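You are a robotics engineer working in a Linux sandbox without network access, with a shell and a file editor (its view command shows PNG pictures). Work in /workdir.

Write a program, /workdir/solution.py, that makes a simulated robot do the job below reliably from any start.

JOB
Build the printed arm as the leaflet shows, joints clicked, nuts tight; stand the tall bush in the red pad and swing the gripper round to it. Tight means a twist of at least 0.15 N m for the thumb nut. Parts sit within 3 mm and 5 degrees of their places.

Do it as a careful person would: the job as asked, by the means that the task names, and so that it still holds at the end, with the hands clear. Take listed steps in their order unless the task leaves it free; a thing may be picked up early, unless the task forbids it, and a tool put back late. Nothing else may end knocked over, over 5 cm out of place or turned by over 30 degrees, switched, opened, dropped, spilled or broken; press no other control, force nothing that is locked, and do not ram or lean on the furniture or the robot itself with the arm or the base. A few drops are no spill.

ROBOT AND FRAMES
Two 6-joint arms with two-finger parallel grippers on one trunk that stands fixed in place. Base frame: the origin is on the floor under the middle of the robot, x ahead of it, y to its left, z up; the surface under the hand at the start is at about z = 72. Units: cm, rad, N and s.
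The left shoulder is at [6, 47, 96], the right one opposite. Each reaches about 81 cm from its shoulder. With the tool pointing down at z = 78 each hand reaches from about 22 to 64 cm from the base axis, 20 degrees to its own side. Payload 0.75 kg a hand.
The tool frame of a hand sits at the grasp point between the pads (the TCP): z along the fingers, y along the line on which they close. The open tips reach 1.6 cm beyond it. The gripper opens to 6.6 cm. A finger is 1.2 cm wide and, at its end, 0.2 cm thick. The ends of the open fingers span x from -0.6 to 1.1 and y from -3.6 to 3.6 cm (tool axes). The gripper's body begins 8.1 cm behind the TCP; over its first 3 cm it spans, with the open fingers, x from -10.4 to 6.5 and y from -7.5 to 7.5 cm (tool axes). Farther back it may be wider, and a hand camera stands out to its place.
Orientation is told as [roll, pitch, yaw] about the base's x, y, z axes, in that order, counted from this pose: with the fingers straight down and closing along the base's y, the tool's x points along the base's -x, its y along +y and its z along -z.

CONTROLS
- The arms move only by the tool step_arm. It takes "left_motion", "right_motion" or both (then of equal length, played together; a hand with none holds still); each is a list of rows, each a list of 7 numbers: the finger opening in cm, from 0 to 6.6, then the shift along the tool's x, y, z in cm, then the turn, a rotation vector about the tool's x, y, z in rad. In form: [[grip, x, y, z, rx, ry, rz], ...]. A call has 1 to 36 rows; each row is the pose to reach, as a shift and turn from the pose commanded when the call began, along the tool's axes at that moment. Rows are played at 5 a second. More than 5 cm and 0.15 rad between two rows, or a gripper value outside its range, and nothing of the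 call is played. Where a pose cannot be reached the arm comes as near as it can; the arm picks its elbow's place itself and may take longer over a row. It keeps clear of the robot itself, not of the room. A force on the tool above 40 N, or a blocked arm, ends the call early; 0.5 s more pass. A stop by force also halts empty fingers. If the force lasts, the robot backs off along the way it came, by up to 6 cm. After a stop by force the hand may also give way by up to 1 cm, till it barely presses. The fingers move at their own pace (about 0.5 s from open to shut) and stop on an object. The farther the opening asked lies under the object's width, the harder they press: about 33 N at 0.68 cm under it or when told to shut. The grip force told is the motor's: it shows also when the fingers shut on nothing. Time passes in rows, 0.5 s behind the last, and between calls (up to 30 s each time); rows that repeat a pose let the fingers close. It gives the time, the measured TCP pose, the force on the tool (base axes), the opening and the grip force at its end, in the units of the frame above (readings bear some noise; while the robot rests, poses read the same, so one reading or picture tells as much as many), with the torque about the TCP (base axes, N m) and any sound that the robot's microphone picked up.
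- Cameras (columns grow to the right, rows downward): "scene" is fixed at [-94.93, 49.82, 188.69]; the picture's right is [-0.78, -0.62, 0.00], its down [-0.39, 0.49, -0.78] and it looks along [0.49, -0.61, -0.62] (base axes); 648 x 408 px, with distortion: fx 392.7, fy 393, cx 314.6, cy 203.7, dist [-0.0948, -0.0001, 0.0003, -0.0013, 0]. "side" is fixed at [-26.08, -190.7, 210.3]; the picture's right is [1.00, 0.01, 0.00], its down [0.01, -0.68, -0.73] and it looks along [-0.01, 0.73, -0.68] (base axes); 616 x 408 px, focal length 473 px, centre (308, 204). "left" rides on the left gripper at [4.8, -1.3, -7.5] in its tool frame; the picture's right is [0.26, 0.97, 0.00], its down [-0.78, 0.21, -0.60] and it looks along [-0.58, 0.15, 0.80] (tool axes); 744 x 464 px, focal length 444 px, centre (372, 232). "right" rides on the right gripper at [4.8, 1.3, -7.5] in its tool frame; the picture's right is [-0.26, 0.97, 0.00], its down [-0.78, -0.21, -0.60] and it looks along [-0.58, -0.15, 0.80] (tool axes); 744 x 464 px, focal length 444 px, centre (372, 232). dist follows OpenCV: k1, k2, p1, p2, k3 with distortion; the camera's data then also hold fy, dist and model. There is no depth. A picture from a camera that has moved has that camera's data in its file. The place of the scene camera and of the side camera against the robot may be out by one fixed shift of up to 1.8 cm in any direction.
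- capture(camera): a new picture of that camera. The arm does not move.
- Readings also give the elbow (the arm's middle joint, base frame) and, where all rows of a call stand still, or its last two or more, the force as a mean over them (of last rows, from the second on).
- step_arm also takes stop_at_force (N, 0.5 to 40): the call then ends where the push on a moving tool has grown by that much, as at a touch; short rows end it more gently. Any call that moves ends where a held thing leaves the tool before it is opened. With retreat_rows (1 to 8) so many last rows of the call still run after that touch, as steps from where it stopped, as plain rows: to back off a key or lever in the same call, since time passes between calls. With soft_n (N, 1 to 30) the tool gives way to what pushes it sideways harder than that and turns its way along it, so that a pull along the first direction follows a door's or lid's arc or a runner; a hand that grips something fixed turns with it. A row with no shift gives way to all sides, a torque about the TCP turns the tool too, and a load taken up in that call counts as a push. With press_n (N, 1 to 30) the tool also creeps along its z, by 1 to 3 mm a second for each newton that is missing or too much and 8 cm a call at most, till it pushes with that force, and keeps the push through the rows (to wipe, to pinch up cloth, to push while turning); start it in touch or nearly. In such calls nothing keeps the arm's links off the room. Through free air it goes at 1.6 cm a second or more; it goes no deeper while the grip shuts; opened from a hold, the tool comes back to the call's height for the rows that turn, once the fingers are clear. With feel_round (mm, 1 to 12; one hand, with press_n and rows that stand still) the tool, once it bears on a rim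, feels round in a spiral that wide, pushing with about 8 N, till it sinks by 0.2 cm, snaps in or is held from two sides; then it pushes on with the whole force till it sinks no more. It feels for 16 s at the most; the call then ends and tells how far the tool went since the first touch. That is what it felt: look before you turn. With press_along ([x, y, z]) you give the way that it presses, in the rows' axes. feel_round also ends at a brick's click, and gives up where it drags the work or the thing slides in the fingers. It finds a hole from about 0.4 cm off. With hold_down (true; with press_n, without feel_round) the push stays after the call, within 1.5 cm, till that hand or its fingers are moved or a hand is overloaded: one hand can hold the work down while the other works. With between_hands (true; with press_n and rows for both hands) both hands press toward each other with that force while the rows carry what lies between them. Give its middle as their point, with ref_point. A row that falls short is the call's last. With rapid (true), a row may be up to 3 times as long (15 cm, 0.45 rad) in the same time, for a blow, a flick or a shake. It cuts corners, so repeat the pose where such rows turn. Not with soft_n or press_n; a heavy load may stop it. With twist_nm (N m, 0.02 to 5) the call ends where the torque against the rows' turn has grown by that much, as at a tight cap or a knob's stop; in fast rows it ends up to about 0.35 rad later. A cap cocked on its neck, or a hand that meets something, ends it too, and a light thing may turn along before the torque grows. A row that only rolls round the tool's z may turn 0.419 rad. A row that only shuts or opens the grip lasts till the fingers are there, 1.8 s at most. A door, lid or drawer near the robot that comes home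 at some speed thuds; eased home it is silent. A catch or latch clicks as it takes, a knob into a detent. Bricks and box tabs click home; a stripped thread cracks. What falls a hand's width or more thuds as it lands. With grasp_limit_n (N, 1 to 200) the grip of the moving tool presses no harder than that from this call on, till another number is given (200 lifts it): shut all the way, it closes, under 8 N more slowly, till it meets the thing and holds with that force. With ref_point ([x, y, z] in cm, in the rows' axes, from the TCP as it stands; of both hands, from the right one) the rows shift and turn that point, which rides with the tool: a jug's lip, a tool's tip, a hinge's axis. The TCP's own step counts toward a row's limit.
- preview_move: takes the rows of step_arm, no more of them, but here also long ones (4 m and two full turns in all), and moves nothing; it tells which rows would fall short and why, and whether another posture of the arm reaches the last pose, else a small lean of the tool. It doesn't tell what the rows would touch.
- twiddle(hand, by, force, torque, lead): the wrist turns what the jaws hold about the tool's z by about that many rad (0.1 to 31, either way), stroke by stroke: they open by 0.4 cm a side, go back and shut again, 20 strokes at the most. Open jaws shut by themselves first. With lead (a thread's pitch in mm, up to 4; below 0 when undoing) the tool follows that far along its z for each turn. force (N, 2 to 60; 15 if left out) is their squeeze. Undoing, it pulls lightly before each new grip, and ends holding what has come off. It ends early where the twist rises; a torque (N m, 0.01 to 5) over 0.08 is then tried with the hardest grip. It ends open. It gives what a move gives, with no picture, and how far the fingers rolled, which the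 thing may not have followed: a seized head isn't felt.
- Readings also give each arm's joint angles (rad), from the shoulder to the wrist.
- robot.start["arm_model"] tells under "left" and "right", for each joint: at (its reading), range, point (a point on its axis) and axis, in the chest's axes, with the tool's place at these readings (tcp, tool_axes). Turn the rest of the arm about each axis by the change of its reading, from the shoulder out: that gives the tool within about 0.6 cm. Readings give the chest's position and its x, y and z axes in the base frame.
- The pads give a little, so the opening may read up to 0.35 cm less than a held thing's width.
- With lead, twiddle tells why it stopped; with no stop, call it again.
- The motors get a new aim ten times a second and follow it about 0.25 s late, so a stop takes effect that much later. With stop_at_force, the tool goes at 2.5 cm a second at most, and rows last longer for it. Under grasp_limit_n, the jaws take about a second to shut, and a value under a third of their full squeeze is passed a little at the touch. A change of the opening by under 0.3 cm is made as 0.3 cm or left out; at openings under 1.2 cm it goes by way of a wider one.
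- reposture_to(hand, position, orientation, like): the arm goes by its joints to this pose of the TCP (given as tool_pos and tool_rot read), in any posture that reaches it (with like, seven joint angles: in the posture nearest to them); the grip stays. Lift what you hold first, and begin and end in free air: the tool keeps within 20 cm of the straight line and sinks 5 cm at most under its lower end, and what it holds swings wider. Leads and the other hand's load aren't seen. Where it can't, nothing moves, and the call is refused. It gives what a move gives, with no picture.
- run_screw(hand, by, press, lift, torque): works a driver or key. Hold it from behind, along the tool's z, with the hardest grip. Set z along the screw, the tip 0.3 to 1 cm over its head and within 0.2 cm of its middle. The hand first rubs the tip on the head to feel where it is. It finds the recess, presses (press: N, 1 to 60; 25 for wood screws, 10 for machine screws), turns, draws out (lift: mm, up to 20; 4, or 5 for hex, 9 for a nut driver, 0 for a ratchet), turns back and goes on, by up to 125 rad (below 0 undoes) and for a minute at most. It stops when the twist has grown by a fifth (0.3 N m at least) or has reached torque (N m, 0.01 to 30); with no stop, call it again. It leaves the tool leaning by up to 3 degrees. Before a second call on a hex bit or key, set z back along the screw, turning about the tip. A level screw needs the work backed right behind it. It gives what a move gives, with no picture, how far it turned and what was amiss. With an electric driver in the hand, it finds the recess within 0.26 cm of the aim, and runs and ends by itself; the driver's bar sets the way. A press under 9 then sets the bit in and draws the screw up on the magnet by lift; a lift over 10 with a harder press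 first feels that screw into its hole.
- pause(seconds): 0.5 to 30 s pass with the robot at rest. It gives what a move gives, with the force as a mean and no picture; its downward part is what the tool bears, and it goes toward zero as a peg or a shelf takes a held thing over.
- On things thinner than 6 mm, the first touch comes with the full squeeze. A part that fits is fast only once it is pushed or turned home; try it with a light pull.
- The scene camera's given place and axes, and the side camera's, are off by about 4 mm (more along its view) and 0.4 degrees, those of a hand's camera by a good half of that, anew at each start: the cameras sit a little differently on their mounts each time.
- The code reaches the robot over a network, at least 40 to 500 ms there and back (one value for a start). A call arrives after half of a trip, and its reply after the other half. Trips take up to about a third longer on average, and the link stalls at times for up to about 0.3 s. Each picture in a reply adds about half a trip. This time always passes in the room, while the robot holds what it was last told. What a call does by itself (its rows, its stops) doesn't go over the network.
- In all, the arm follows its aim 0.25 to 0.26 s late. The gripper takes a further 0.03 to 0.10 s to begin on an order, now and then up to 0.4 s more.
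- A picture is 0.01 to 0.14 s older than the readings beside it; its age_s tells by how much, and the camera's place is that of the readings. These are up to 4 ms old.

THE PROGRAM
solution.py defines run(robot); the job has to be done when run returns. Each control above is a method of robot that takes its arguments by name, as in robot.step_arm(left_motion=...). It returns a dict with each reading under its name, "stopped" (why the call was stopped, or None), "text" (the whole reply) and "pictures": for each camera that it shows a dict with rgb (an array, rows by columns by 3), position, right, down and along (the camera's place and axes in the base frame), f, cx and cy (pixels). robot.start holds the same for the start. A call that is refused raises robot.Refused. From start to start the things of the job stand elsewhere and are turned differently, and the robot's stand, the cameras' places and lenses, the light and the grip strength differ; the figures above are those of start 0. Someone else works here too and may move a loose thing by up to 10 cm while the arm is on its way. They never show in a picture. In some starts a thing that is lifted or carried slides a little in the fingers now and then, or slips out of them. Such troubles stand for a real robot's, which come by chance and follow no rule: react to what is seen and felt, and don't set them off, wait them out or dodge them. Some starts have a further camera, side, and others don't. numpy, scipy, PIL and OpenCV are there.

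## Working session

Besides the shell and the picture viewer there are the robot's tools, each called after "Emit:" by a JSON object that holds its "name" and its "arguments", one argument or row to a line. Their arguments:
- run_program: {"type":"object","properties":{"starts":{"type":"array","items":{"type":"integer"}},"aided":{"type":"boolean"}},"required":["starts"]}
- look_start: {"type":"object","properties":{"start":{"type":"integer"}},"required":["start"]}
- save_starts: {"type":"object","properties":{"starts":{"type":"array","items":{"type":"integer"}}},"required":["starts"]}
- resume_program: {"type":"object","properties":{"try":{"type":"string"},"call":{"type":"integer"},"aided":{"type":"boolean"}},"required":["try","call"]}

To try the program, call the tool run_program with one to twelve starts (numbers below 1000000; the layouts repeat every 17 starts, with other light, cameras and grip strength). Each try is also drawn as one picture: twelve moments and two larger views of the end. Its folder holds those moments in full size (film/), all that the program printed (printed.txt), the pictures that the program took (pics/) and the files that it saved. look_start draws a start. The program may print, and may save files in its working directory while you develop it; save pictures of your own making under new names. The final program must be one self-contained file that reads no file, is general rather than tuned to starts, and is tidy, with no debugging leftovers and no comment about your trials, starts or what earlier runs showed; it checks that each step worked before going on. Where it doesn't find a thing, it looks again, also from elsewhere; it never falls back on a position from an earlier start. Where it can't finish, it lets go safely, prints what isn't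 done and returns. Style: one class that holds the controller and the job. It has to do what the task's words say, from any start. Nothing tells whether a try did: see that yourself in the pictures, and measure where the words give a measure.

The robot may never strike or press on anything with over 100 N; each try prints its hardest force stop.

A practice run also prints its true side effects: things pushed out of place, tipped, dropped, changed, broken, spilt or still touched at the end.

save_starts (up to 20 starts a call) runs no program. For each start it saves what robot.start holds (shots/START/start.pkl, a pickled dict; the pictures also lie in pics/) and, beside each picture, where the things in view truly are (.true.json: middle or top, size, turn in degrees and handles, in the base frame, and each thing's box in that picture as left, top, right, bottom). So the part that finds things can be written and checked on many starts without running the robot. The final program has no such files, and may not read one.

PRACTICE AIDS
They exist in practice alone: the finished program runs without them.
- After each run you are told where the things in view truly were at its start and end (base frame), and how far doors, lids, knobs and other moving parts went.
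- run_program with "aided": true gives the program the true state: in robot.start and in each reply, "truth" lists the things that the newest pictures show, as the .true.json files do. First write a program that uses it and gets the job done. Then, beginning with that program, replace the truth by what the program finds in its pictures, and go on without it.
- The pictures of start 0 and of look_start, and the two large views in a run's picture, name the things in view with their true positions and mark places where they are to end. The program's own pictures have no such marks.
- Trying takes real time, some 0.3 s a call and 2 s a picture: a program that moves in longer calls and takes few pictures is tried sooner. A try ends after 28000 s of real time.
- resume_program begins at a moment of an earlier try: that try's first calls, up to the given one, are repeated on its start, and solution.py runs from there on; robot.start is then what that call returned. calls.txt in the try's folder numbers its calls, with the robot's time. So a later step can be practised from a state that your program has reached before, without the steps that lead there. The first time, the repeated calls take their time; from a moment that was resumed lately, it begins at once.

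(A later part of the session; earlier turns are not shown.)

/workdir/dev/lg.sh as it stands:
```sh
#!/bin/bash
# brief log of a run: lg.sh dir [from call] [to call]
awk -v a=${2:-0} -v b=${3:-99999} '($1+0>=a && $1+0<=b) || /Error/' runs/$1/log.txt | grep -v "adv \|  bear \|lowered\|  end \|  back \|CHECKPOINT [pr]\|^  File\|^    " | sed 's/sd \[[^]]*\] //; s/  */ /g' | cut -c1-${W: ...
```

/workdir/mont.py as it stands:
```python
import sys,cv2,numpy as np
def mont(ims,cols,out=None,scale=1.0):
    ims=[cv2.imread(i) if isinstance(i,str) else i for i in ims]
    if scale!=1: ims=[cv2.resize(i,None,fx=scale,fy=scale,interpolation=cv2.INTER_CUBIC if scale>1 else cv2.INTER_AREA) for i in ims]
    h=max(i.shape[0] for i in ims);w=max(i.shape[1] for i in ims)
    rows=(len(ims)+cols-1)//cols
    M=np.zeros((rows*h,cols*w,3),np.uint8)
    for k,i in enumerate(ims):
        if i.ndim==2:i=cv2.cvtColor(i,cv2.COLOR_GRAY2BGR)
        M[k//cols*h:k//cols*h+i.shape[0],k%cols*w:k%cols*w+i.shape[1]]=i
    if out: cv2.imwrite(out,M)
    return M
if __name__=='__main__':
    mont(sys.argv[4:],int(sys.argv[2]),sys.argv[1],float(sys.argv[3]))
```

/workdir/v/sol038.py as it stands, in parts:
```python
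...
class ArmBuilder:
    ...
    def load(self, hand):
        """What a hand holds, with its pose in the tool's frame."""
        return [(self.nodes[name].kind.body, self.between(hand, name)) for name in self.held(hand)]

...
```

```bash
cd /workdir; W=190 dev/lg.sh 038_start20 809 | head -50; sed -n 1,215p src/p2.py
```

```text
809 1245 slide 0.0 [-1.4 -4.7 19.5 -0.5 3. 1.9] 
811 1245 looked [ 0.5 -3.8 18.5 -0.2 2.4 3.6] hub -0.2 [53.3, -4.2, 98.8] y-71.0 t90
815 1250 leaning [-2.1 -4.5 15.5 -0.1 -1.4 1. ] hub -0.2 [53.1, -4.3, 98.7] y-71.0 t88
816 1254 slide 0.0 [-1.3 -5.4 13.7 -1.4 -0.5 1.6] 
818 1254 looked [ 0.3 -5.1 13. -1.6 -0.2 3.2] hub -0.2 [53.1, -4.3, 98.5] y-71.0 t84
824 1267 ! step_arm stopped in row 6 (left hand): the force on the tool passed its limit at 40 N (the readings are from after the stop); the commanded pose is now the measured one ['stops so
827 1268 looked [-0.9 -5. -0.5 -1.1 -0.3 2.2] hub -0.2 [53.0, -4.4, 97.0] y-74.0 t0
828 1270 ! step_arm left hand out of reach, approached as far as the arm can: row 3 (row 3: joint 6 at its end (1 is at the shoulder); short by 0.8 cm and 0.0 rad) | stopped in row 4 (left h
832 1278 above [ 4.6 -5.6 15.6 -1.9 -0.7 6.2] hub -0.3 [52.6, -4.5, 98.6] y-71.0 t86
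833 1279 ! step_arm stopped in row 3 (left hand): the force on the tool passed its limit at 40 N (the readings are from after the stop); the commanded pose is now the measured one ['stops so
835 1279 leaning [ 4.3 -3.9 19.5 0.4 -1.1 6.3] hub -0.3 [52.5, -4.4, 98.8] y-72.0 t92
835 1279 slide 0.0 [ 4.3 -3.9 19.5 0.4 -1.1 6.3] 
837 1279 looked [ 4.3 -4. 19.3 0.4 -1.1 6.3] hub -0.3 [52.5, -4.4, 98.8] y-72.0 t92
839 1284 ! step_arm stopped in row 5 (left hand): the force on the tool passed its limit at 40 N (the readings are from after the stop); the commanded pose is now the measured one ['stops so
841 1284 leaning [ 3. -3.4 24.3 2.7 -2.2 6.2] hub -0.3 [52.6, -4.4, 99.3] y-71.0 t94
842 1287 ! step_arm stopped in row 6 (left hand): the force on the tool passed its limit at 40 N (the readings are from after the stop); the commanded pose is now the measured one ['stops so
842 1287 slide 0.0 [-0.2 -3.4 57.2 9.3 -5.1 5.4] 
844 1287 looked [-2.2 -3.7 55.9 9.3 -5.1 5.3] hub -0.3 [52.4, -3.9, 102.6] y-72.0 t101
846 1292 ! step_arm stopped in row 8 (left hand): the force on the tool passed its limit at 40 N (the readings are from after the stop); the commanded pose is now the measured one ['stops so
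848 1292 leaning [-2.3 -1.5 42.5 8.4 -3.5 5.4] hub -0.2 [52.6, -3.8, 101.3] y-72.0 t100
849 1295 ! step_arm stopped in row 6 (left hand): the force on the tool passed its limit at 40 N (the readings are from after the stop); the commanded pose is now the measured one ['stops so
849 1295 slide 0.0 [-3.6 -0.9 54.8 10.5 -4.4 5.1] 
850 1298 slide 0.6 [-17.2 -17.6 52.6 6. -1.9 1. ] 
852 1298 looked [-18.6 -16.3 49. 6.6 -1.8 0.9] hub -0.3 [51.2, -3.9, 101.8] y-61.0 t99
857 1310 ! step_arm stopped in row 6 (left hand): the held thing left the tool; the commanded pose is now the measured one ['stops so far', 'stopped in row 6 (left hand)']
857 1310 SETBACK the motor slipped out of the left hand
936 1434 SETBACK the motor isn't to be found
1012 1544 SETBACK the motor isn't to be found
1088 1654 SETBACK the motor isn't to be found
1164 1765 SETBACK the motor isn't to be found
1240 1875 SETBACK the motor isn't to be found
1240 1875 FAILED too many setbacks
1240 1875 Traceback (most recent call last):
RuntimeError: too many setbacks
# ------------------------------------------------------------------ the robot

UPPER_ARM, FOREARM, HAND, ELBOW_SET = 30.594, 30.0, 19.97, 0.1974
TIP = np.array([0.34, 0.0, 1.61])
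LOWEST = np.array([-2.9, -1.7, 0.42, -2.95, 0.2, -2.95])
HIGHEST = np.array([2.9, 1.21, 3.0, 2.95, 2.1, 2.95])
ARM_ERRORS = np.r_[np.full(6, 0.035), 0, 0.025, 0.025, 0.02, 0.02, 0]
WANDER = np.array([0.2, 0.2, 0.2, 0.01, 0.01, 0.01])
MOUNT = np.array([0.14, 0.14, 0.3, 0.004, 0.004, 0.004])
FRICTION = np.array([0.0025, 0.012, 0.007, 0.0015, 0.002, 0.002])
STIFFNESS = np.array([7500, 28000, 28000, 4500, 8000, 1000])
DROOP = np.array([0, -0.008, -0.003, 0, -0.004, 0])
STRETCHED = np.array([0, 0.9, 1, 0, 1, 0])
BENDS = np.array([0, 0, 3, 0, 1, 0])
WAIST_TORQUE = 860.0
TRAVEL = np.array([1, 1, 1, 0.6, 0.6, 0.6])
JAW_HULLS = [block((-0.15, 0.83), (0, 0.25), [1.61]) + block((-2.25, 2.05), (0.56, 2.72), [-4.3]),
             block((-2.25, 2.3), (0.5, 2.7), [-4.3]) + block((-2.9, 2.8), (0.5, 2.9), (-5.2, -8.1))]
JAW_LINES = [((-0.14, 0, 1.614), (0.83, 0, 1.614)), ((-0.14, 0, 1.614), (-1.784, 0.441, -3)),
             ((0.83, 0.25, 1.614), (1.778, 2.179, -3))]
PLATFORM = solid(hulls=[block((10, 21), (-64, 64), (74, 84))])
LINK = solid(hulls=[block((-3.2, 3.2), (-3.2, 3.2), (-FOREARM, 3.2))])


def spins(angles, axis):
    poses = np.tile(HERE, (len(angles), 1, 1))
    poses[:, :3, :3] = Rotation.from_rotvec(np.outer(angles, axis)).as_matrix()
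    return poses


def chain(shoulder, joints):
    """For a stack of joint angles, the frames behind each of the six joints, and the tool's."""
    q = np.atleast_2d(joints).T
    waist = shift(*shoulder) @ spins(q[0], Z)
    upper = waist @ spins(q[1] + ELBOW_SET, Y)
    elbow = upper @ shift(z=UPPER_ARM) @ spins(q[2] - ELBOW_SET, Y)
    fore = elbow @ shift(z=FOREARM) @ spins(q[3], Z)
    wrist = fore @ spins(q[4], Y)
    hand = wrist @ spins(q[5], Z)
    return waist, upper, elbow, fore, wrist, hand, hand @ shift(z=HAND)


def forward(shoulder, joints):
    return chain(shoulder, joints)[-1][0]


def jacobian(shoulder, joints):
    """The twist in the base frame for a turn of each joint, as columns."""
    frames = [pose[0] for pose in chain(shoulder, joints)]
    axes = [pose[:3, column] for pose, column in zip(frames, (2, 1, 1, 2, 1, 2))]
    return np.array([np.r_[np.cross(pose[:3, 3], axis), axis] for pose, axis in zip(frames, axes)]).T


def levers(shoulder, joints):
    """How hard the hand's weight pulls on each joint, from -1 to 1."""
    columns = jacobian(shoulder, joints)
    middle = carry(forward(shoulder, joints), -10 * Z)
    return (columns[2] + np.cross(columns[3:].T, middle)[:, 2]) / [60, 60, 40, 10, 10, 10]


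def tool_reading(reply, hand):
    pose = shift(*reply[hand + "_tool_pos"])
    pose[:3, :3] = Rotation.from_euler("xyz", reply[hand + "_tool_rot"]).as_matrix() * [-1, 1, -1]
    return pose


def joint_reading(reply, hand):
    side = -1 if hand == "left" else 1
    return np.delete(reply[hand + "_joint angles"], 2) * [side, 1, 1, side, 1, side]


def densify(corners, step):
    """Joint angles along straight lines through corners."""
    corners = np.array(corners)
    legs = [np.linspace(a, b, 2 + int(norm((b - a) * TRAVEL) / step))[1:] for a, b in zip(corners, corners[1:])]
    return np.concatenate([corners[:1], *legs])


def backward(shoulder, pose, like=None):
    """The joint angles for a pose of the tool, with the wrist bent the way it is in like."""
    x, y, z = pose[:3, 3] - HAND * pose[:3, 2] - shoulder
    span = np.clip(norm([x, y, z]), 10, UPPER_ARM + FOREARM - 1e-3)
    lean, waist = np.arctan2(np.hypot(x, y), z), np.arctan2(y, x)
    upper = lean - np.arccos((UPPER_ARM ** 2 + span ** 2 - FOREARM ** 2) / (2 * UPPER_ARM * span))
    fore = lean + np.arccos((FOREARM ** 2 + span ** 2 - UPPER_ARM ** 2) / (2 * FOREARM * span))
    rest = (turn(waist * Z) @ turn(fore * Y))[:3, :3].T @ pose[:3, :3]
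    wrist = np.array([bearing(rest[:, 2]), np.arccos(np.clip(rest[2, 2], -1, 1)), np.arctan2(rest[2, 1], -rest[2, 0])])
    if like is not None:
        both = [like[3:] + wrap(angles - like[3:]) for angles in (wrist, wrist * [1, -1, 1] + [PI, 0, PI])]
        wrist = min(both, key=lambda angles: norm(angles - like[3:]))
    return np.r_[waist, upper - ELBOW_SET, fore - upper + ELBOW_SET, wrist]


def along(shoulder, poses, like):
    """The joint angles for a path of poses that starts near like."""
    path = [like]
    for pose in poses:
        path.append(backward(shoulder, pose, path[-1]))
    return np.array(path[1:])


def slack(joints):
    """How far the nearest joint is from its limit, from full stretch or from a straight wrist."""
    return min(np.min(joints - LOWEST), np.min(HIGHEST - joints))


def pointing(azimuth, tilt, roll=0.0):
    """The tool's axes when it leans from straight down toward an azimuth; unrolled, the camera is below."""
    return turn(azimuth * Z) @ turn((PI - tilt) * Y) @ turn(roll * Z)


def parked(hand):
    side = 1 if hand == "left" else -1
    return shift(36, 30 * side, 104) @ pointing(-0.5 * side, 0.35)


@lru_cache(maxsize=None)
def jaws(opening):
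    both = [np.array([1, side, 1]) for side in (1, -1)]
    lines = [(*(np.add(line, Y * opening / 2) * mirror), -Z) for line in JAW_LINES for mirror in both]
    return solid(hulls=[np.add(hull, Y * opening / 2) * mirror for hull in JAW_HULLS for mirror in both], marks=lines)


@lru_cache(maxsize=None)
def palm(hand):
    side = 1.3 if hand == "right" else -1.3
    bracket = [(x, y, z) for x, z in ((-9, -9.4), (-10.6, -11.8), (-6, -15), (-2, -14.6), (-2, -12)) for y in (-3, 3)]
    return solid(hulls=[block((-2.4, 2.4), (-7.5, 7.5), (-10.4, -7.9)), block((-3.2, 3.2), (-3.2, 3.2), (-20, -10)),
                        block((2.4, 6.5), (side - 1.2, side + 1.2), (-9.5, -7.2)), bracket])


# ------------------------------------------------------------------ the things

ON_TABLE = np.array([1.5, 1.5, 0.02, 0.003, 0.003, 0.3])
GOOD = 0.3
FRONT = turn(X * PI / 2)
PAD = (7.13, -11.71)


def pegs(level):
    return [(disc(-0.9, 0, 0.5), level, level + 1.13), (disc(1.0, 0, 0.35), level, level + 1.13)]


def link(root, end, x, y, peg):
    return solid([(rounded((0, 0, root), (x, y, end)), 0, 1.2), (disc(x, y, 0.49, 0.31), 1.2, peg)],
                 [(disc(0, 0, 0.525, 0.33), level, side) for level, side in ((1.2, 1), (0, -1))])


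def bracket_walls():
    spans = [((1.9, 3.1), (-2.6, -2.0), 5.4), ((1.9, 3.1), (-1.44, 2.6), 5.4),
             ((2.55, 3.1), (-2.0, -1.44), 5.4), ((1.9, 2.55), (-2.0, -1.44), 3.6)]
    return [(box(*sorted(np.multiply(xs, side)), *ys), 0, top) for xs, ys, top in spans for side in (1, -1)]


def kind(body, colours, count=1, rest=HERE, round_=False, sighted=0.95, filled=0.85, bare=0.85, score=0.48):
    """A sort of thing: its colour (or points for each of its colours), how it stands on the table,
    and the least shares and score with which it is recognised."""
    if isinstance(colours, str):
        inner = np.concatenate([0.65 * piece + 0.35 * piece.mean(0) for piece in body.pieces if np.ptp(piece, axis=0).min() > 0.9])
        colours = {colours: thin(inner, 24)}
    colours = {colour: np.array(points, float) for colour, points in colours.items()}
    return Record(body=body, colours=colours, spot=next(iter(colours.values())).mean(0), step=np.clip(body.radius / 20, 0.25, 1.0),
                  count=count, rest=rest, round=round_, sighted=sighted, filled=filled, bare=bare, score=score)


@lru_cache(maxsize=None)
def rests_of(kind_):
    """All poses in which a thing can lie on the table, the usual one first."""
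    sort = KINDS[kind_]
    pieces, planes, rests = sort.body.pieces, ConvexHull(sort.body.corners).equations, [sort.rest]
    middle = np.average([piece.mean(0) for piece in pieces], 0, [ConvexHull(piece).volume for piece in pieces])
    for plane in planes[np.argsort(planes[:, 3] + planes[:, :3] @ middle)[::-1]]:
        pose = shift(z=-plane[3])
        pose[:3, :3] = Rotation.align_vectors([-Z], [plane[:3]])[0].as_matrix()
        x, y, height = carry(pose, middle)
        ring = carry(inverse(pose), np.c_[disc(x, y, 0.12 * height), np.zeros(20)])
        unlike = [norm((rest - pose)[2, 2 * sort.round:3]) > 0.45 for rest in rests]
        if all(unlike) and np.max(ring @ planes[:, :3].T + planes[:, 3]) < 0.02:
            rests.append(pose)
    return rests


def kind_of(name):
    return name.rstrip(" 12")


CORNERS = list(product((-7.5, 4.6), (-2.8, 2.8)))
NUT = solid([(disc(0, 0, 1.07), 0.4, 1.4), (disc(0, 0, 0.8), 0, 0.4)], [(disc(0, 0, 0.32), 1.4, 1), (disc(0, 0, 0.32), 0, -1)])
KINDS = {
    "stand": kind(solid(
        [(box(-9, 6, -3.85, 3.85), -1.53, -1), (box(-9, 6, -3.85, 3.85), -11.95, -11.43),
         (disc(*PAD, 1.9), -11.6, -11.17), (rounded((*PAD, 2.2), (4.67, -3.18, 1.24)), -11.95, -11.6),
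         (disc(0, 0, 1.72), -8.9, -4.35)],
        [(disc(*PAD, 1.165), -11.17, 1)] + [(disc(x, y, 0.41), -0.95, 1) for x, y in CORNERS],
        [(disc(0, 0, 1.85), -4.35, -1.53)] + [(disc(x, y, 0.8), -11.43, -1.53) for x, y in CORNERS]),
        {"red": np.c_[disc(*PAD, 1.55)[::2], np.full(10, -11.17)],
         "metal": [(6.3, -8.7, -11.6), (5.6, -6, -11.6), *block((-6, -2, 3), (-2, 2), [-1])]},
        rest=shift(z=11.95), sighted=0.6, bare=0.55, score=0.45),
    "hub": kind(solid(
        [(rounded((3.7, 0, 1), (0, 0, 2.3), (-3.7, 0, 1), (0, -1e-4, 2.3)), -0.82, 0.1),
         (disc(3.7, 0, 0.25), 0.1, 2.2), (disc(-3.7, 0, 0.25), 0.1, 2.2), (disc(0, -1.75, 0.25), 0.1, 0.97)]),
        {"metal": block((-2, 2), (-0.5, 0.5), [0])}, score=0.35),
    "leaflet": kind(solid(
        hulls=[block((-18.8, 18.8), (0, 18.7), [0]) + block((-18.8, 18.8), [13], [26.6])],
        marks=[((-18.8, 0, 0), (18.8, 0, 0), -Y)] + [((x, 0, 0), (x, 6.5, 13.3), -Y) for x in (-18.8, 18.8)]),
        {"table": block(np.linspace(-16, 16, 9), [-1], [0]), "grey": block(np.linspace(-17.5, 17.5, 11), [0.3], [0.6])},
        sighted=0.15, bare=0.7, score=0.65),
    "foot": kind(solid(
        [(box(-4.85, 4.85, -2.26, 2.26, 1.3), 0, 1.2), *pegs(1.2)],
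        [(hole, level, side) for hole in (disc(3.7, 0, 0.335), disc(-3.7, 0, 0.335), disc(0, -1.75, 0.3))
         for level, side in ((1.2, 1), (0, -1))]), "cream"),
    "column": kind(solid(
        [(box(-1.9, 1.9, -1.2, 1.2), 0, 8), *pegs(8)], [(disc(-0.9, 0, 0.53), 0, -1), (disc(1, 0, 0.38), 0, -1)]), "cream"),
    "bracket": kind(solid(
        [(box(-1.9, 1.9, -2.6, 2.6), 0, 1.76), *bracket_walls(),
```

```bash
cd /workdir; sed -n 215,336p src/p2.py; ls runs/038_start20/ov | awk '$1>"0715" && $1<"0860"' | tr '\n' ' '
```

```text
        [(box(-1.9, 1.9, -2.6, 2.6), 0, 1.76), *bracket_walls(),
         (disc(2.5, 0.42, 0.25), 5.4, 7.25), (disc(-2.5, 0.42, 0.25), 5.4, 7.25)],
        [(disc(-0.9, -0.57, 0.53), 0, -1), (disc(1, -0.57, 0.38), 0, -1)]), "cream", score=0.43),
    "motor": kind(solid(
        [(disc(0, 0, 1.85), -2.85, 0, FRONT), (disc(0, 0, 1.72), -6.83, -2.85, FRONT),
         (box(-2.5, 2.5, 0.1, 1.85), 0, 0.5, FRONT), (box(-1.85, 1.85, -1.8, 0.1), 0, 0.5, FRONT),
         (disc(0, 0, 0.79), 0.5, 1.49, FRONT), (disc(0, 0, 0.49, 0.31), 1.49, 2.58, FRONT)]),
        {"brass": block((-0.3, 0.3), [-1.2], [0.3]), "metal": block((-1, 1), (1, 3.5, 6), [0])},
        rest=shift(z=1.88) @ turn(-0.025 * X), filled=0.65, score=0.4),
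    "clamp": kind(solid(
        [(box(-3.4, 3.4, -1.09, 1.09, 0.6), 0, 1)],
        [(disc(x, 0, 0.365), level, side) for x in (2.5, -2.5) for level, side in ((1, 1), (0, -1))]), "blue"),
    "brass nut": kind(NUT, "brass", 2, round_=True, score=0.45),
    "black nut": kind(NUT, "black", 2, round_=True, score=0.42),
    "upper arm": kind(link(2.0, 1.4, 9.5, -2, 3.12), "cream"),
    "forearm": kind(link(1.5, 1.2, 2.5, -12.2, 2.2), "cream"),
    "cap": kind(solid([(disc(0, 0, 1.2), 0, 1.32)], [(disc(0, 0, 0.525), 0, -1)]), "blue", round_=True),
    "body": kind(solid(
        [(rounded((0, 0, 1.2), (-2.5, -1.4, 0.39), (-2.5, -2.6, 0.39), (2.5, -2.6, 0.39), (2.5, -1.4, 0.39)), 0, 1.2),
         (disc(2.1, -2, 0.39, 0.2), 1.2, 2.22), (disc(-2.1, -2, 0.39, 0.2), 1.2, 2.22)],
        [(disc(0, 0, 0.525, 0.33), level, side) for level, side in ((1.2, 1), (0, -1))]), "orange"),
    "finger": kind(solid(
        [(rounded((0, 0, 0.79), (-0.2, -6.24, 0.15), (0.2, -6.24, 0.15)), 0, 1.2)],
        [(disc(0, 0, 0.43, 0.235), level, side) for level, side in ((1.2, 1), (0, -1))]), "black", 2),
    "bush": kind(solid([(disc(0, 0, 1.055), 0, 3.58)], [(disc(0, 0, 0.615), 3.58, 1)]), "grey", round_=True),
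}
HUB_START, HUB_RANGE = turn(0.262 * Z), 1.31

# Where a thing can be gripped: x, y, the height of the fingertips' lowest corner, the direction in
# which the jaws close (None: any), the width, a cost, and a turn of the whole grip about the y axis.
HANDLES = {
    "foot": [(0, 0, 0.25, PI / 2, 4.52, 0), (-0.9, 0, 1.4, None, 1.0, 2)],
    "column": [(0, 0, 5.6, PI / 2, 2.4, 0), (0, 0, 5.6, 0, 3.8, 0.2), (-0.9, 0, 8.2, None, 1.0, 3), (1.0, 0, 8.2, None, 0.7, 4),
               (0, 0, 3.4, 0, 3.8, 3), (0, 0, 3.4, PI / 2, 2.4, 3), (1.1, 0, 6.9, PI / 2, 2.4, 4), (-1.1, 0, 6.9, PI / 2, 2.4, 4)],
    "bracket": [(0, 0, 0.3, PI / 2, 5.2, 0), (2.5, 0, 3.6, 0, 1.2, 2), (-2.5, 0, 3.6, 0, 1.2, 2),
                (2.5, 0.42, 5.9, None, 0.5, 4), (-2.5, 0.42, 5.9, None, 0.5, 4)],
    "motor": [(0, 1.9, -0.9, 0, 3.7, 3, n * PI / 4) for n in range(8)] + [(0, y, -0.9, 0, 3.44, 3, a) for y in (3.45, 3.9) for a in (-0.3, 0, 0.3)]
    + [(0, 6.1, -0.9, 0, 3.44, 0, a) for a in (-1.57, -1.3, 1.3, 1.57)],
    "clamp": [(0, 0, 0.18, PI / 2, 2.18, 0)] + [(x, 0, low, PI / 2, 2.18, 4) for x in (-2.4, 2.4) for low in (0.18, 0.6)],
    "brass nut": [(0, 0, 0.4, None, 2.14, 0)],
    "black nut": [(0, 0, 0.4, None, 2.14, 0)],
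    "upper arm": [(0, 0, 0.2, 1.363, 4.0, 0), (9.5, -2, 1.6, None, 0.9, 4), (5.7, -1.2, 0.25, 1.363, 3.3, 4)],
    "forearm": [(0, 0, 0.45, 0.202, 3.0, 0), (1.25, -6.1, 0.25, 0.202, 2.7, 4)],
    "cap": [(0, 0, 0.45, None, 2.4, 0)],
    "body": [(0, -0.9, 0.45, PI / 2, 4.2, 0), (0, -2, 0.3, 0, 5.78, 3)],
    "finger": [(0, 0, 0.45, 0, 1.58, 0), (0, -2.6, 0.25, 0, 1.05, 4),
               (-0.6, -1.6, -0.35, 0, 1.2, 4, PI / 2), (0.6, -1.6, -0.35, 0, 1.2, 4, -PI / 2)],
    "bush": [(0, 0, 1.8, None, 2.11, 0)],
}

# The leaflet's steps: a part, what it goes on, its seat there, how far above the seat it comes free,
# the hardest push that it gets (over FIRM if it clicks home), and the heights and directions in which it is slid over sharp ledges.
STEPS = [Record(kind=kind_, parent=parent, seat=seat, free=free, push=push, ledges=ledges) for kind_, parent, seat, free, push, *ledges in [
    ("foot", "hub", shift(0, 0, 0.2), 2.15, 10),
    ("brass nut", "foot", shift(3.7, 0, 1.2), 1.15, 5),
    ("brass nut", "foot", shift(-3.7, 0, 1.2), 1.15, 5),
    ("column", "foot", shift(0, 0, 1.2), 1.3, 28),
    ("bracket", "column", shift(0, 0.57, 8), 1.3, 28),
    ("motor", "bracket", shift(0, -1.47, 3.6), 3.7, 10, (3.6, X), (1.7, -Y)),
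    ("clamp", "bracket", shift(0, 0.42, 5.45), 1.95, 10),
    ("black nut", "bracket", shift(2.5, 0.42, 6.45), 0.95, 5),
    ("black nut", "bracket", shift(-2.5, 0.42, 6.45), 0.95, 5),
    ("upper arm", "motor", shift(0, -1.5, 0) @ FRONT, 1.2, 25),
    ("forearm", "upper arm", shift(9.5, -2, 1.2), 2.1, 22),
    ("cap", "upper arm", shift(9.5, -2, 2.4), 0.9, 22),
    ("body", "forearm", shift(2.5, -12.2, 1.2), 1.2, 22),
    ("finger", "body", shift(2.1, -2, 1.2), 1.2, 19),
    ("finger", "body", shift(-2.1, -2, 1.2), 1.2, 22),
    ("bush", "stand", shift(*PAD, -11.6), 0.45, 2),
]]
FIRM = 10
PINCH = np.array([0.34, 0, 1.1])


def pinching(point, azimuth, tilt, roll=0.0, low=0.45):
    """The tool's pose for a grip in which the fingertips' lowest corner is so far above a point."""
    return shift(*point) @ shift(z=low + 0.5 * (np.cos(tilt) + np.sin(tilt))) @ pointing(azimuth, tilt, roll) @ shift(*-PINCH)


@lru_cache(maxsize=None)
def grasps_of(kind_):
    """The ways to hold a thing, each with the tool's pose in the thing's frame; the last are from below."""
    body, found = KINDS[kind_].body, []
    _, y, _, closing, width, *_ = HANDLES[kind_][0]
    below = [(0, y, low - body.pieces[0][:, 2].max(), closing and PI - closing, width, 5, PI) for low in (0.2, 0.65)]
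    for x, y, low, closing, width, cost, *rolled in HANDLES[kind_] + below * (kind_ not in ("column", "motor")):
        azimuths = np.arange(18) * PI / 9 if closing is None else (closing + PI / 2, closing - PI / 2)
        ways = list(product(azimuths, np.radians([0, 10, 20, 28, 35, 42, 48, 55, 62, 70, 80]), (0, PI)))
        poses = turn(sum(rolled) * Y) @ np.array([pinching((x, y, 0), *way, low) for way in ways])
        clear = gaps(jaws(round(width + 0.3, 1)), poses, body, 0.1) > 0.06
        clear &= np.minimum(gaps(palm("left"), poses, body, 0.7), gaps(palm("right"), poses, body, 0.7)) > 0.6
        opening = min(OPEN, width + 1.4)
        lowest = carry(KINDS[kind_].rest @ poses, np.r_[jaws(opening).corners, palm("left").corners])[..., 2].min(1)
        found += [Record(pose=pose, width=width, cost=cost, tilt=tilt, roll=roll, opening=opening, from_table=height > 0.05)
                  for pose, (_, tilt, roll), good, height in zip(poses, ways, clear, lowest) if good]
    return found


def apart(lefts, rights):
    """For each pair of grasps of the left and of the right hand, the room that the two have to spare."""
    room = np.full((len(lefts), len(rights)), np.inf)
    for (n, left), (width, opening) in product(enumerate(lefts), {(right.width, right.opening) for right in rights}):
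        alike = [m for m, right in enumerate(rights) if right.width == width]
        poses = inverse(left.pose) @ np.array([rights[m].pose for m in alike])
        pairs = [(jaws(opening), jaws(left.opening), 0.25), (jaws(width), jaws(left.width), 0.25), (palm("right"), palm("left"), 3),
                 (jaws(opening), palm("left"), 1.5), (palm("right"), jaws(left.opening), 1.5)]
        room[n, alike] = np.min([gaps(first, poses, second, least + 1) - least for first, second, least in pairs], 0)
    return room


def twins(kind_):
    """The turns after which a thing looks the same."""
    count = 18 if KINDS[kind_].round else 2 if kind_ == "clamp" else 1
    return [turn(2 * PI * n / count * Z) for n in range(count)]


NAMES = [f"{name} {n + 1}" if sort.count > 1 else name for name, sort in KINDS.items() for n in range(sort.count)]
# The spots on the table that the left camera surveys, with the hand's azimuth and tilt; the right mirrors them.
SURVEY = [(44, 3, 0.3, 0.1), (33, 8, 0, -0.1), (33, 26, 0, -0.1), (48, 28, 0, 0), (50, 16, 0, 0.05), (60, 14, 0.6, 0.15)]
MIDDLE = (38, 0)
APPROACH, HOVER, REGRASP = 6.0, 2.0, 3.0
THREAD, PITCH, TWIST, LEAN, DRAG, NUT_OPENING = 0.62, 0.08, 0.13, 25.0, 0.35, 3.0
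0715.jpg 0716.jpg 0718.jpg 0719.jpg 0723.jpg 0724.jpg 0727.jpg 0728.jpg 0742.jpg 0743.jpg 0747.jpg 0748.jpg 0761.jpg 0762.jpg 0766.jpg 0767.jpg 0780.jpg 0781.jpg 0785.jpg 0786.jpg 0799.jpg 0800.jpg 0803.jpg 0804.jpg 0806.jpg 0807.jpg 0808.jpg 0810.jpg 0811.jpg 0814.jpg 0815.jpg 0817.jpg 0818.jpg 0826.jpg 0827.jpg 0829.jpg 0830.jpg 0832.jpg 0834.jpg 0835.jpg 0836.jpg 0837.jpg 0840.jpg 0841.jpg 0843.jpg 0844.jpg 0847.jpg 0848.jpg 0851.jpg 0852.jpg 
```

```bash
cd /workdir; for r in runs/03[6-8]_*; do n=$(basename $r); echo "== $n $(grep -h 'plan motor' $r/log.txt | tail -1 | cut -c1-120)"; awk '/plan motor/{f=1} /plan clamp/{f=0} f' $r/log.txt | grep -E "leaning|slide|above|released" | awk '{printf "%s ", substr($3,1,2) ($3=="slide"? $4:"")} END{print ""}' | cut -c1-200; done
```

```text
== 036_start7 

== 037_start11 

== 037_start12 

== 037_start8 

== 038_start12 

== 038_start13 

== 038_start14 

== 038_start15 

== 038_start16 

== 038_start17 

== 038_start18 

== 038_start19 

== 038_start20 

== 038_start21 

== 038_start24 

== 038_start26 
grep: runs/036_start7/log.txt: No such file or directory
awk: fatal: cannot open file `runs/036_start7/log.txt' for reading: No such file or directory
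```

```bash
cd /workdir; for r in runs/03[3-8]_*; do [ -f $r/log.txt ] || continue; n=$(basename $r); s=$(sed 's/  */ /g' $r/log.txt | awk '/plan motor/{f=1} /plan clamp/{f=0} f' | grep -E "leaning|slide|above|released" | awk '{printf "%s", substr($3,1,1)} END{print ""}' | cut -c1-120); [ -n "$s" ] && echo "$n $(sed 's/  */ /g' $r/log.txt | grep -h 'plan motor' | tail -1 | cut -d' ' -f7- | cut -c1-70) :: $s"; done; python mont.py v/a.png 2 0.6 runs/038_start20/ov/0742.jpg runs/038_start20/ov/0743.jpg runs/038_start20/ov/0761.jpg runs/038_start20/ov/0762.jpg
```

```text
035_start1 11.7 right w3.4 t28 r0 left w3.4 t10 r0 [40. -2. 96.]  :: alslsslssssssssssrC
035_start10 12.2 right w3.4 t42 r0 left w3.4 t10 r0 [39. -3. 97.]  :: alslsssssssrC
035_start11 12.8 right w3.4 t35 r0 left w3.4 t0 r0 [39. -1. 96.]  :: alslsssssrC
035_start2 11.5 right w3.4 t42 r0 left w3.4 t0 r0 [38. -2. 96.]  :: alslssssrC
035_start4 11.8 right w3.4 t35 r0 left w3.4 t10 r0 [38. -1. 96.]  :: alslssssssssssrC
035_start5 20.3 left w3.4 t35 r3 right w3.7 t42 r3 [31. 2. 84.] left w3.4 t10 r0  :: alslsrC
035_start8 11.7 right w3.4 t42 r0 left w3.4 t0 r0 [38. -2. 96.]  :: alslssrC
038_start12 10.9 right w3.4 t35 r0 left w3.4 t10 r0 @[38. -1. 96.] :: alslssrC
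038_start13 11.6 right w3.4 t28 r0 left w3.4 t10 r0 @[40. -2. 96.] :: alslslsslssrC
038_start14 11.5 right w3.4 t20 r0 left w3.4 t0 r0 @[40. -1. 95.] :: alslssssssssrC
038_start15 11.7 right w3.4 t35 r0 left w3.4 t10 r0 @[39. -3. 96.] :: alslssrC
038_start17 11.3 right w3.4 t35 r0 left w3.4 t10 r0 @[38. -1. 96.] :: rCalsslsssssssrC
038_start18 12.0 right w3.4 t35 r0 left w3.4 t10 r0 @[39. -3. 96.] :: alslsslssssssrC
038_start19 11.4 right w3.4 t28 r3 left w3.4 t10 r0 @[38. -1. 96.] :: alslsssssrC
038_start20 11.1 right w3.4 t35 r0 left w3.4 t10 r0 @[38. -1. 96.] :: alsslsssssssssslsssssssssslsssssssssslssssssssssalslsalslslss
038_start21 11.8 right w3.4 t35 r0 left w3.4 t0 r0 @[39. -2. 96.] :: alslssrC
038_start24 12.4 right w3.4 t28 r0 left w3.4 t0 r0 @[39. -1. 95.] :: alslsssssssrC
038_start26 13.0 right w3.4 t28 r0 left w3.4 t0 r0 @[39. -1. 95.] :: rCalslssrC
```

View /workdir/v/a.png

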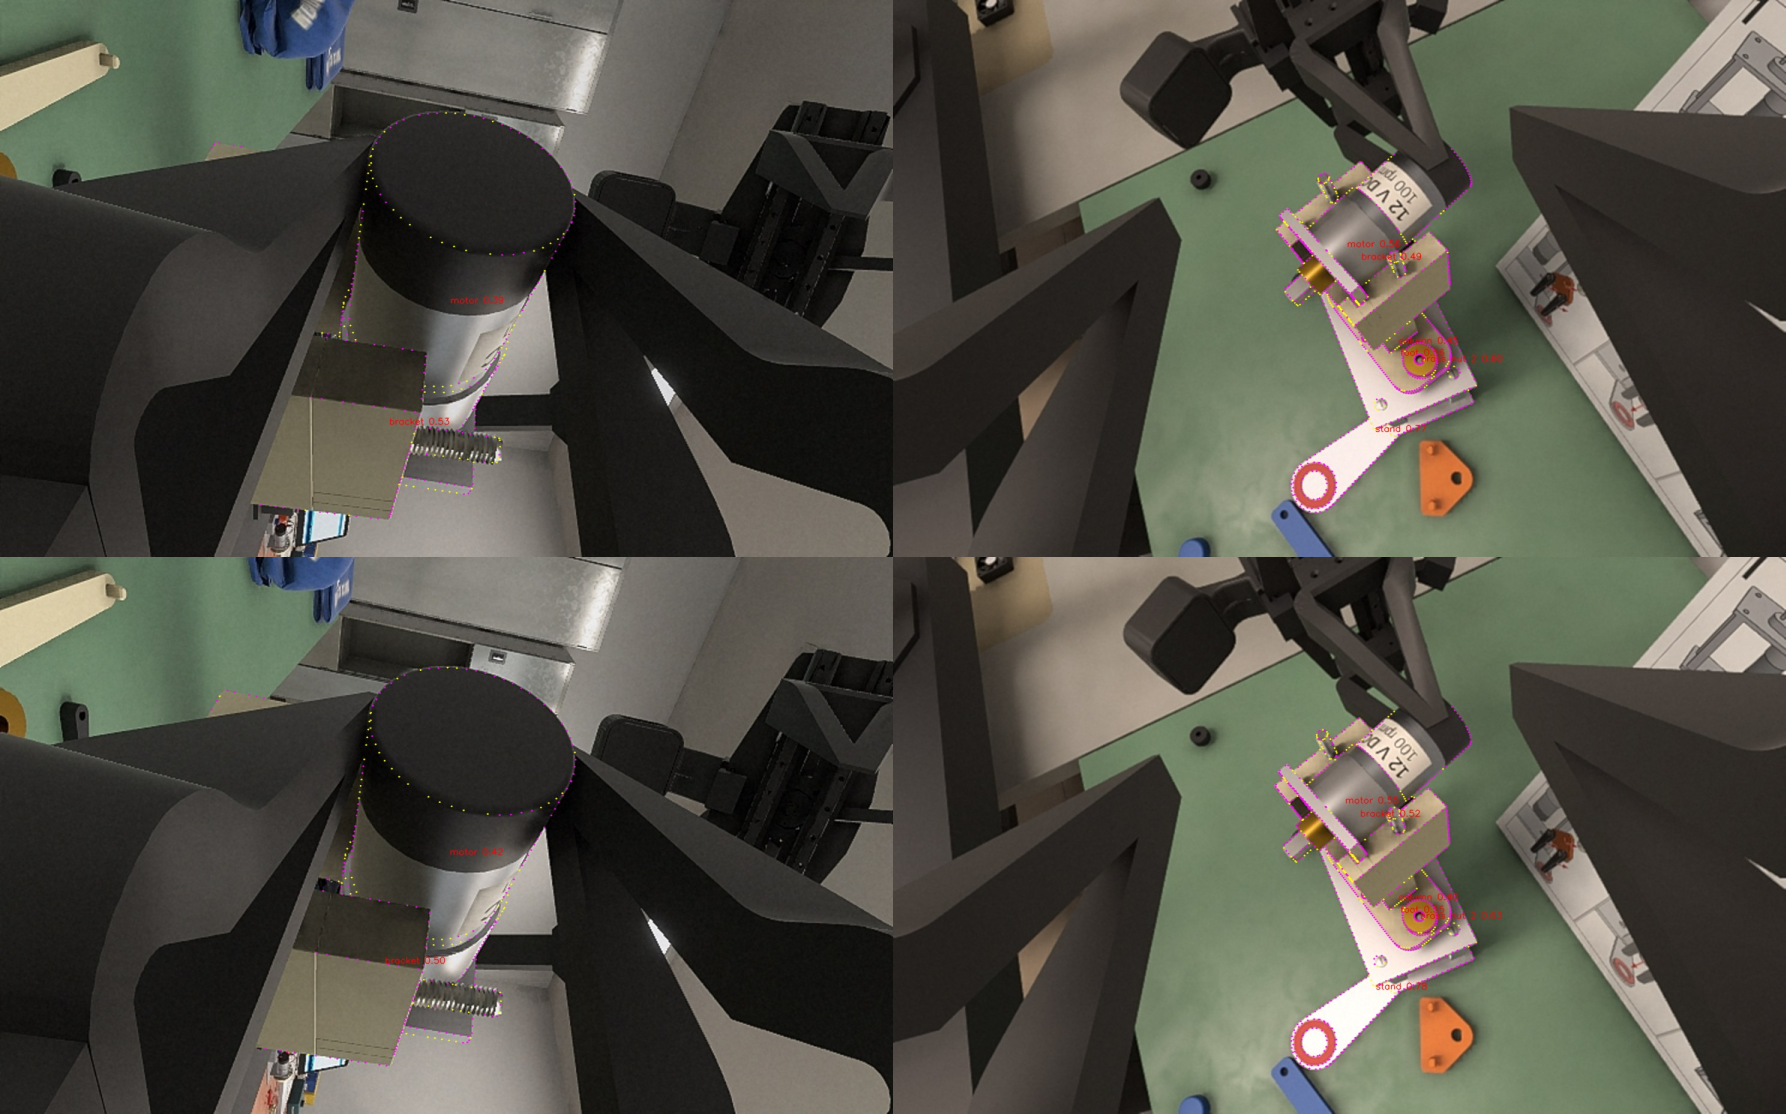

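```bash
cd /workdir; python - <<'E'
import json,numpy as np
np.set_printoptions(precision=3,suppress=True,linewidth=200)
for l in open('runs/038_start20/leads.txt'):
    d=json.loads(l)
    if d[0] in (713,714,717,720,722,726,729,731,735,740,744,746,759,778,797,801,802,805,809,812,813,816,819,820,821,822,823,824): print(d[0],d[1],d[2],np.array(d[5]),np.array(d[7]))
E
python - <<'E'
import pickle
d=pickle.load(open('/workdir/shots/0/start.pkl','rb'))
for j in d['arm_model']['left']['joints'] if 'joints' in d['arm_model']['left'] else d['arm_model']['left']: print(j)
E
grep -h "out of reach" runs/03[5-8]_*/log.txt | sed 's/  */ /g' | cut -c1-200 | head -20
```

```text
714 left False [-0.563  0.919  0.915 -1.737  0.873 -2.823] [-0.001 -0.004 -0.006 -0.012  0.006  0.003]
717 left False [-0.558  0.924  0.907 -1.695  0.875 -2.865] [ 0.002 -0.01  -0.006  0.002 -0.001 -0.01 ]
720 left False [-0.56   0.926  0.9   -1.673  0.871 -2.891] [-0.001 -0.01   0.     0.001  0.001  0.007]
722 left True [-0.561  0.929  0.928 -1.656  0.862 -2.864] [ 0.001 -0.025  0.019  0.002 -0.007  0.014]
726 left False [-0.558  0.955  0.921 -1.756  0.902 -2.783] [ 0.005 -0.012  0.008 -0.021  0.006  0.02 ]
729 left False [-0.557  0.957  0.917 -1.762  0.9   -2.712] [ 0.007 -0.012  0.004 -0.004  0.002  0.008]
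731 left False [-0.557  0.96   0.912 -1.758  0.899 -2.726] [ 0.008 -0.009  0.006  0.005  0.002  0.027]
735 left True [-0.557  0.945  0.945 -1.767  0.897 -2.72 ] [-0.016 -0.005  0.007  0.026  0.006  0.038]
740 left True [-0.558  0.945  0.938 -1.754  0.899 -2.721] [-0.04  -0.005  0.015  0.016  0.012  0.04 ]
744 left True [-0.556  0.945  0.946 -1.766  0.902 -2.73 ] [ 0.005 -0.027  0.01   0.007  0.002  0.014]
746 left False [-0.547  0.984  0.842 -1.688  0.934 -2.789] [ 0.003 -0.009 -0.003 -0.     0.001  0.002]
759 left True [-0.548  0.981  0.866 -1.698  0.938 -2.804] [-0.043 -0.006  0.007  0.03   0.012  0.049]
778 left True [-0.543  0.996  0.824 -1.657  0.961 -2.844] [-0.042 -0.007  0.004  0.037  0.015  0.032]
797 left True [-0.534  1.045  0.705 -1.57   1.007 -2.941] [-0.042 -0.005  0.009  0.014  0.017  0.04 ]
801 left True [-0.534  1.042  0.72  -1.589  1.007 -2.947] [ 0.002 -0.034  0.018  0.008  0.002  0.015]
802 left False [-0.532  1.058  0.619 -1.55   1.039 -3.05 ] [ 0.008  0.033 -0.118  0.038  0.025 -0.091]
805 right False [ 1.209  0.563  1.046 -0.815  1.365  1.474] [-0.003  0.003  0.007 -0.005 -0.003  0.007]
809 left False [-0.534  1.048  0.68  -1.518  1.026 -3.064] [ 0.013  0.021 -0.129  0.075  0.034 -0.109]
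812 left True [-0.536  1.031  0.739 -1.571  1.013 -3.031] [ 0.013  0.036 -0.083  0.09   0.045 -0.062]
813 left False [-0.527  1.136  0.557 -1.56   1.084 -3.045] [ 0.019  0.119 -0.243  0.112  0.058 -0.181]
816 left False [-0.528  1.119  0.602 -1.57   1.072 -3.042] [ 0.024  0.062 -0.137  0.106  0.03  -0.043]
819 left True [-0.53   1.095  0.675 -1.618  1.064 -3.015] [ 0.024  0.034 -0.077  0.079  0.04  -0.046]
820 left False [-0.528  1.127  0.623 -1.613  1.08  -3.045] [ 0.031  0.052 -0.105  0.096  0.035 -0.027]
821 left False [-0.527  1.144  0.599 -1.609  1.086 -3.046] [ 0.037  0.054 -0.114  0.099  0.035 -0.033]
822 left False [-0.526  1.154  0.589 -1.603  1.09  -3.04 ] [ 0.042  0.056 -0.117  0.095  0.034 -0.046]
823 left False [-0.526  1.156  0.59  -1.597  1.089 -3.033] [ 0.043  0.06  -0.122  0.088  0.037 -0.055]
824 left True [-0.526  1.17   0.542 -1.563  1.094 -3.038] [0. 0. 0. 0. 0. 0.]
at
range
point
axis
slides
tcp
tool_axes
1040 1635 ! step_arm right hand out of reach, approached as far as the arm can: row 2 (row 2: the arm is stretched; short by 0.6 cm and 0.017 rad) ['stops so far']
878 1420 ! step_arm right hand out of reach, approached as far as the arm can: row 6 (row 6: the arm is stretched; short by 0.4 cm and 0.0 rad) ['stops so far']
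641 1066 ! step_arm right hand out of reach, approached as far as the arm can: row 11 (row 11: the arm would meet the other arm; short by 0.7 cm and 0.07 rad) []
642 1067 ! step_arm right hand out of reach, approached as far as the arm can: row 1 (row 1: the arm would meet the other arm; short by 1.1 cm and 0.0 rad) []
643 1068 ! step_arm right hand out of reach, approached as far as the arm can: row 1 (row 1: the arm would meet the other arm; short by 1.5 cm and 0.0 rad) []
644 1070 ! step_arm right hand out of reach, approached as far as the arm can: row 1 (row 1: the arm would meet the other arm; short by 1.2 cm and 0.0 rad) []
645 1071 ! step_arm right hand out of reach, approached as far as the arm can: row 1 (row 1: the arm would meet the other arm; short by 1.2 cm and 0.0 rad) []
646 1072 ! step_arm right hand out of reach, approached as far as the arm can: row 1 (row 1: the arm would meet the other arm; short by 1.3 cm and 0.0 rad) []
802 1236 ! step_arm left hand out of reach, approached as far as the arm can: row 5 (row 5: joint 6 at its end (1 is at the shoulder); short by 0.6 cm and 0.017 rad) []
828 1270 ! step_arm left hand out of reach, approached as far as the arm can: row 3 (row 3: joint 6 at its end (1 is at the shoulder); short by 0.8 cm and 0.0 rad) | stopped in row 4 (left hand): the 
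```

```bash
cd /workdir; grep -l "out of reach" runs/03[5-8]_*/log.txt; W=200 dev/lg.sh 038_start12 1540 1720 | head -50; python - <<'E'
import pickle
d=pickle.load(open('/workdir/shots/0/start.pkl','rb'))
print(d['arm_model']['left']['range'],d['arm_model']['right']['range'])
E
```

```text
runs/035_start1/log.txt
runs/035_start4/log.txt
runs/035_start6/log.txt
runs/038_start20/log.txt
1540 2440 released [-0.1 0.1 0.4 0.6 0.1 0. ] hub 0.3 [49.8, -10.1, 94.9] y-73.0 t90
1540 2440 score 0.62 [-0.1 0.1 0.4 0.6 0.1 0. ] 
1540 2440 CHECKPOINT step 12 real 2510 cpu 179
1540 2440 plan body to forearm 2.9 right w4.2 t42 r0
1552 2458 picked open 4.07 inhand [ 0.4 -0.1 -0.2 -0.3 0.6 -0.1]
1563 2479 above [-0.5 -0.4 19.1 -0.1 -0. -0.1] hub 0.3 [48.1, -12.9, 81.8] y-74.0 t90
1581 2497 looked [-0.5 0.1 1. 0.3 -0.1 0. ] hub 0.8 [50.0, -12.4, 81.8] y-74.0 t90
1584 2505 ! step_arm heard: snap ['heard']
1584 2505 rock 10 [ 0.2 -0.6 -2.2 0.2 -0. -0.3] F [-11. -5. -5.]
1587 2507 looked [-0.2 -0.1 -0.1 0.3 0. -0.4] hub 0.7 [50.1, -12.4, 81.8] y-73.0 t90
1591 2510 released [-0. -0.4 0.4 0.4 -0.5 -0.3] hub 0.6 [49.9, -12.4, 81.8] y-74.0 t90
1591 2510 score 0.59 [-0. -0.4 0.4 0.4 -0.5 -0.3] 
1591 2510 CHECKPOINT step 13 real 2583 cpu 185
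1591 2510 plan finger 2 to body 4.5 right w1.6 t35 r3
1605 2535 picked open 1.48 inhand [ 0. 1.6 2.8 0.7 -1.4 -0.7]
1606 2541 ! step_arm stopped in row 22 (right hand): the held thing left the tool; the commanded pose is now the measured one ['stopped in row 22 (right hand)']
1606 2541 SETBACK the finger slipped out of the right hand
1609 2547 plan finger 1 to body 4.6 right w1.6 t20 r0
1622 2566 picked open 1.48 inhand [-0.2 1. 0.8 0.2 0.1 0. ]
1629 2577 above [-2.2 3.4 18.3 -0.6 0.2 -0.1] hub 0.6 [48.0, -14.9, 78.3] y-74.0 t89
1646 2596 looked [-0.4 -1.5 -0.4 -1.5 -0.7 -0.3] hub 1.2 [50.0, -14.5, 77.8] y-74.0 t89
1649 2603 ! step_arm heard: snap ['heard']
1649 2603 rock 10 [ 0.7 -1.1 -2.3 -0.4 -0.1 0.1] F [-13. -6. -1.]
1651 2605 looked [-0.3 -1.9 -2.1 -0.9 0.3 -0.6] hub 0.9 [50.1, -14.5, 77.8] y-73.0 t90
1654 2608 released [-0.2 -1.7 -1.7 -1.3 0.3 -0.5] hub 0.7 [49.9, -14.5, 77.8] y-74.0 t90
1654 2608 score 0.69 [-0.2 -1.7 -1.7 -1.3 0.3 -0.5] 
1654 2608 CHECKPOINT step 14 real 2663 cpu 188
1658 2619 plan finger 2 to table 6.0 right w1.6 t48 r0
1670 2637 picked open 1.48 inhand [ 0.1 -0.4 0.1 0.2 -0.9 0.2]
1671 2640 ! step_arm heard: pop, pop | stopped in row 9 (right hand): the force on the tool passed its limit at 40 N (the readings are from after the stop); the commanded pose is now the measured one 
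1671 2640 SETBACK the right arm was stopped on its way
1700 2690 NOTE inspected finger 2 [18.1 5. 5.7 18.1]
1700 2690 plan finger 2 to table 5.1 right w1.6 t0 r0
1712 2712 picked open 1.48 inhand [-0.2 1.1 1.6 -0.2 0.9 0.9]
RuntimeError: too many setbacks
[[-3.05433, 3.05433], [-1.81514, 1.22173], [0.0, 0.0], [0.03491, 3.10669], [-3.05433, 3.05433], [-1.8326, 2.19911], [-3.05433, 3.05433]] [[-3.05433, 3.05433], [-1.81514, 1.22173], [0.0, 0.0], [0.03491, 3.10669], [-3.05433, 3.05433], [-1.8326, 2.19911], [-3.05433, 3.05433]]
```

```bash
cd /workdir; awk '$1>=1600 && $1<=1680' runs/038_start12/fits.txt | cut -c1-220 | head -40; python - <<'E'
import json,numpy as np
np.set_printoptions(precision=2,suppress=True,linewidth=200)
for l in open('runs/038_start12/leads.txt'):
    d=json.loads(l)
    if 1655<=d[0]<=1675: print(d[0],d[1],d[2],d[3],d[4],np.array(d[5]),np.array(d[7]))
E
```

```text
1605 right finger 2 0.70 n96 sc3.4 su2.1
1611 right finger 1 0.78 n146 sc6.1 su0.9
1613 right finger 1 0.76 n183 sc3.3 su1.1
1622 right finger 1 0.84 n124 sc4.1 su0.6
1624 right finger 1 0.56 n124 sc9.0 su0.5; stand 0.58 n122 sc6.4 su0.6; body 0.58 n179 sc2.2 su1.6
1629 right body 0.57 n218 sc3.8 su0.7; finger 1 0.60 n124 sc0.7 su0.4; stand 0.55 n105 sc1.7 su0.5
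1646 right body 0.60 n182 sc8.7 su1.1; finger 1 0.64 n115 sc2.3 su0.7; stand 0.49 n59 sc1.8 su0.7
1651 right body 0.56 n211 sc7.6 su0.6; finger 1 0.66 n107 sc2.4 su1.1; stand 0.49 n58 sc1.4 su0.6
1654 right body 0.60 n240 sc4.0 su0.8; finger 1 0.69 n132 sc2.6 su0.6; stand 0.57 n112 sc1.4 su1.0; foot 0.86 n19 sc1.0 su0.3; hub 0.79 n32 sc0.7 su0.1
1656 right stand 0.68 n347 sc4.4 su0.7; upper arm 0.68 n62 sc1.2 su0.7; forearm 0.70 n153 sc0.7 su1.3; bracket 0.67 n46 sc0.6 su0.7; column 0.65 n112 sc0.3 su0.1; foot 0.56 n190 sc0.2 su0.5; hub 0.68 n54 sc0.2 su0.5; bod
1658 right stand 0.68 n280 sc2.7 su0.4; forearm 0.72 n119 sc0.5 su0.5; column 0.70 n121 sc0.6 su0.8; foot 0.61 n191 sc0.4 su0.3; hub 0.62 n55 sc0.3 su0.3; body 0.52 n238 sc0.4 su0.5; finger 1 0.52 n167 sc0.5 su1.8; bush 
1660 right finger 2 0.64 n102 sc7.1 su0.7; stand 0.59 n29 sc2.0 su1.3; forearm 0.69 n63 sc2.0 su1.5; finger 1 0.70 n166 sc1.0 su2.4; body 0.65 n112 sc0.9 su1.0
1662 right finger 2 0.58 n144 sc6.4 su1.2; stand 0.50 n38 sc1.7 su1.4; finger 1 0.71 n152 sc1.1 su1.1; body 0.65 n17 sc0.9 su0.7
1670 right finger 2 0.64 n119 sc10.0 su0.9; stand 0.53 n33 sc4.0 su0.7; finger 1 0.53 n134 sc5.3 su3.3
1655 right False 0 34 [ 1.07  0.48  1.21 -0.13  1.34  0.78] [-0.    0.   -0.02  0.01  0.   -0.  ]
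1657 right False 0 6 [1.09 0.41 1.27 0.03 1.47 1.08] [ 0.   -0.02  0.    0.01  0.01  0.  ]
1659 right False 0 15 [ 0.92  0.61  1.98 -1.79  0.51  2.39] [-0.    0.01 -0.02 -0.01  0.    0.  ]
1661 right False 0 7 [ 0.87  0.75  1.84 -1.84  0.49  2.39] [-0.    0.   -0.01 -0.02  0.    0.01]
1663 right False 0 3 [ 0.86  0.75  1.84 -1.87  0.49  2.41] [-0.    0.01 -0.02 -0.    0.01  0.  ]
1664 right False 0 2 [ 0.86  0.76  1.83 -1.86  0.49  2.41] [-0.    0.01 -0.01 -0.    0.01  0.01]
1665 right False 0 3 [ 0.86  0.77  1.81 -1.85  0.49  2.41] [-0.    0.   -0.01 -0.01  0.    0.01]
1666 right False 0 3 [ 0.85  0.78  1.81 -1.87  0.48  2.41] [-0.    0.   -0.01 -0.01 -0.    0.  ]
1667 right False 0 2 [ 0.85  0.79  1.8  -1.87  0.48  2.4 ] [-0.    0.   -0.01 -0.01 -0.    0.  ]
1668 right False 0 2 [ 0.85  0.79  1.8  -1.86  0.48  2.39] [-0.    0.   -0.01 -0.02 -0.    0.01]
1669 right False 1 5 [ 0.85  0.74  1.82 -1.76  0.46  2.28] [-0.01 -0.05  0.   -0.02  0.01  0.01]
1671 right False 1 30 [ 0.91  0.47  1.96 -1.21  0.56  1.38] [0. 0. 0. 0. 0. 0.]
1672 right False 1 23 [ 0.18  0.68  1.89  1.17  0.85 -2.34] [ 0.01 -0.01  0.    0.   -0.01  0.  ]
1673 right False 1 3 [ 0.19  0.69  1.88  1.18  0.84 -2.35] [ 0.01 -0.   -0.   -0.01 -0.    0.  ]
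1674 right False 1 3 [ 0.19  0.7   1.88  1.17  0.85 -2.36] [ 0.01 -0.   -0.   -0.01  0.    0.01]
1675 right False 1 3 [ 0.19  0.71  1.88  1.17  0.85 -2.34] [ 0.01 -0.   -0.   -0.   -0.01  0.01]
```

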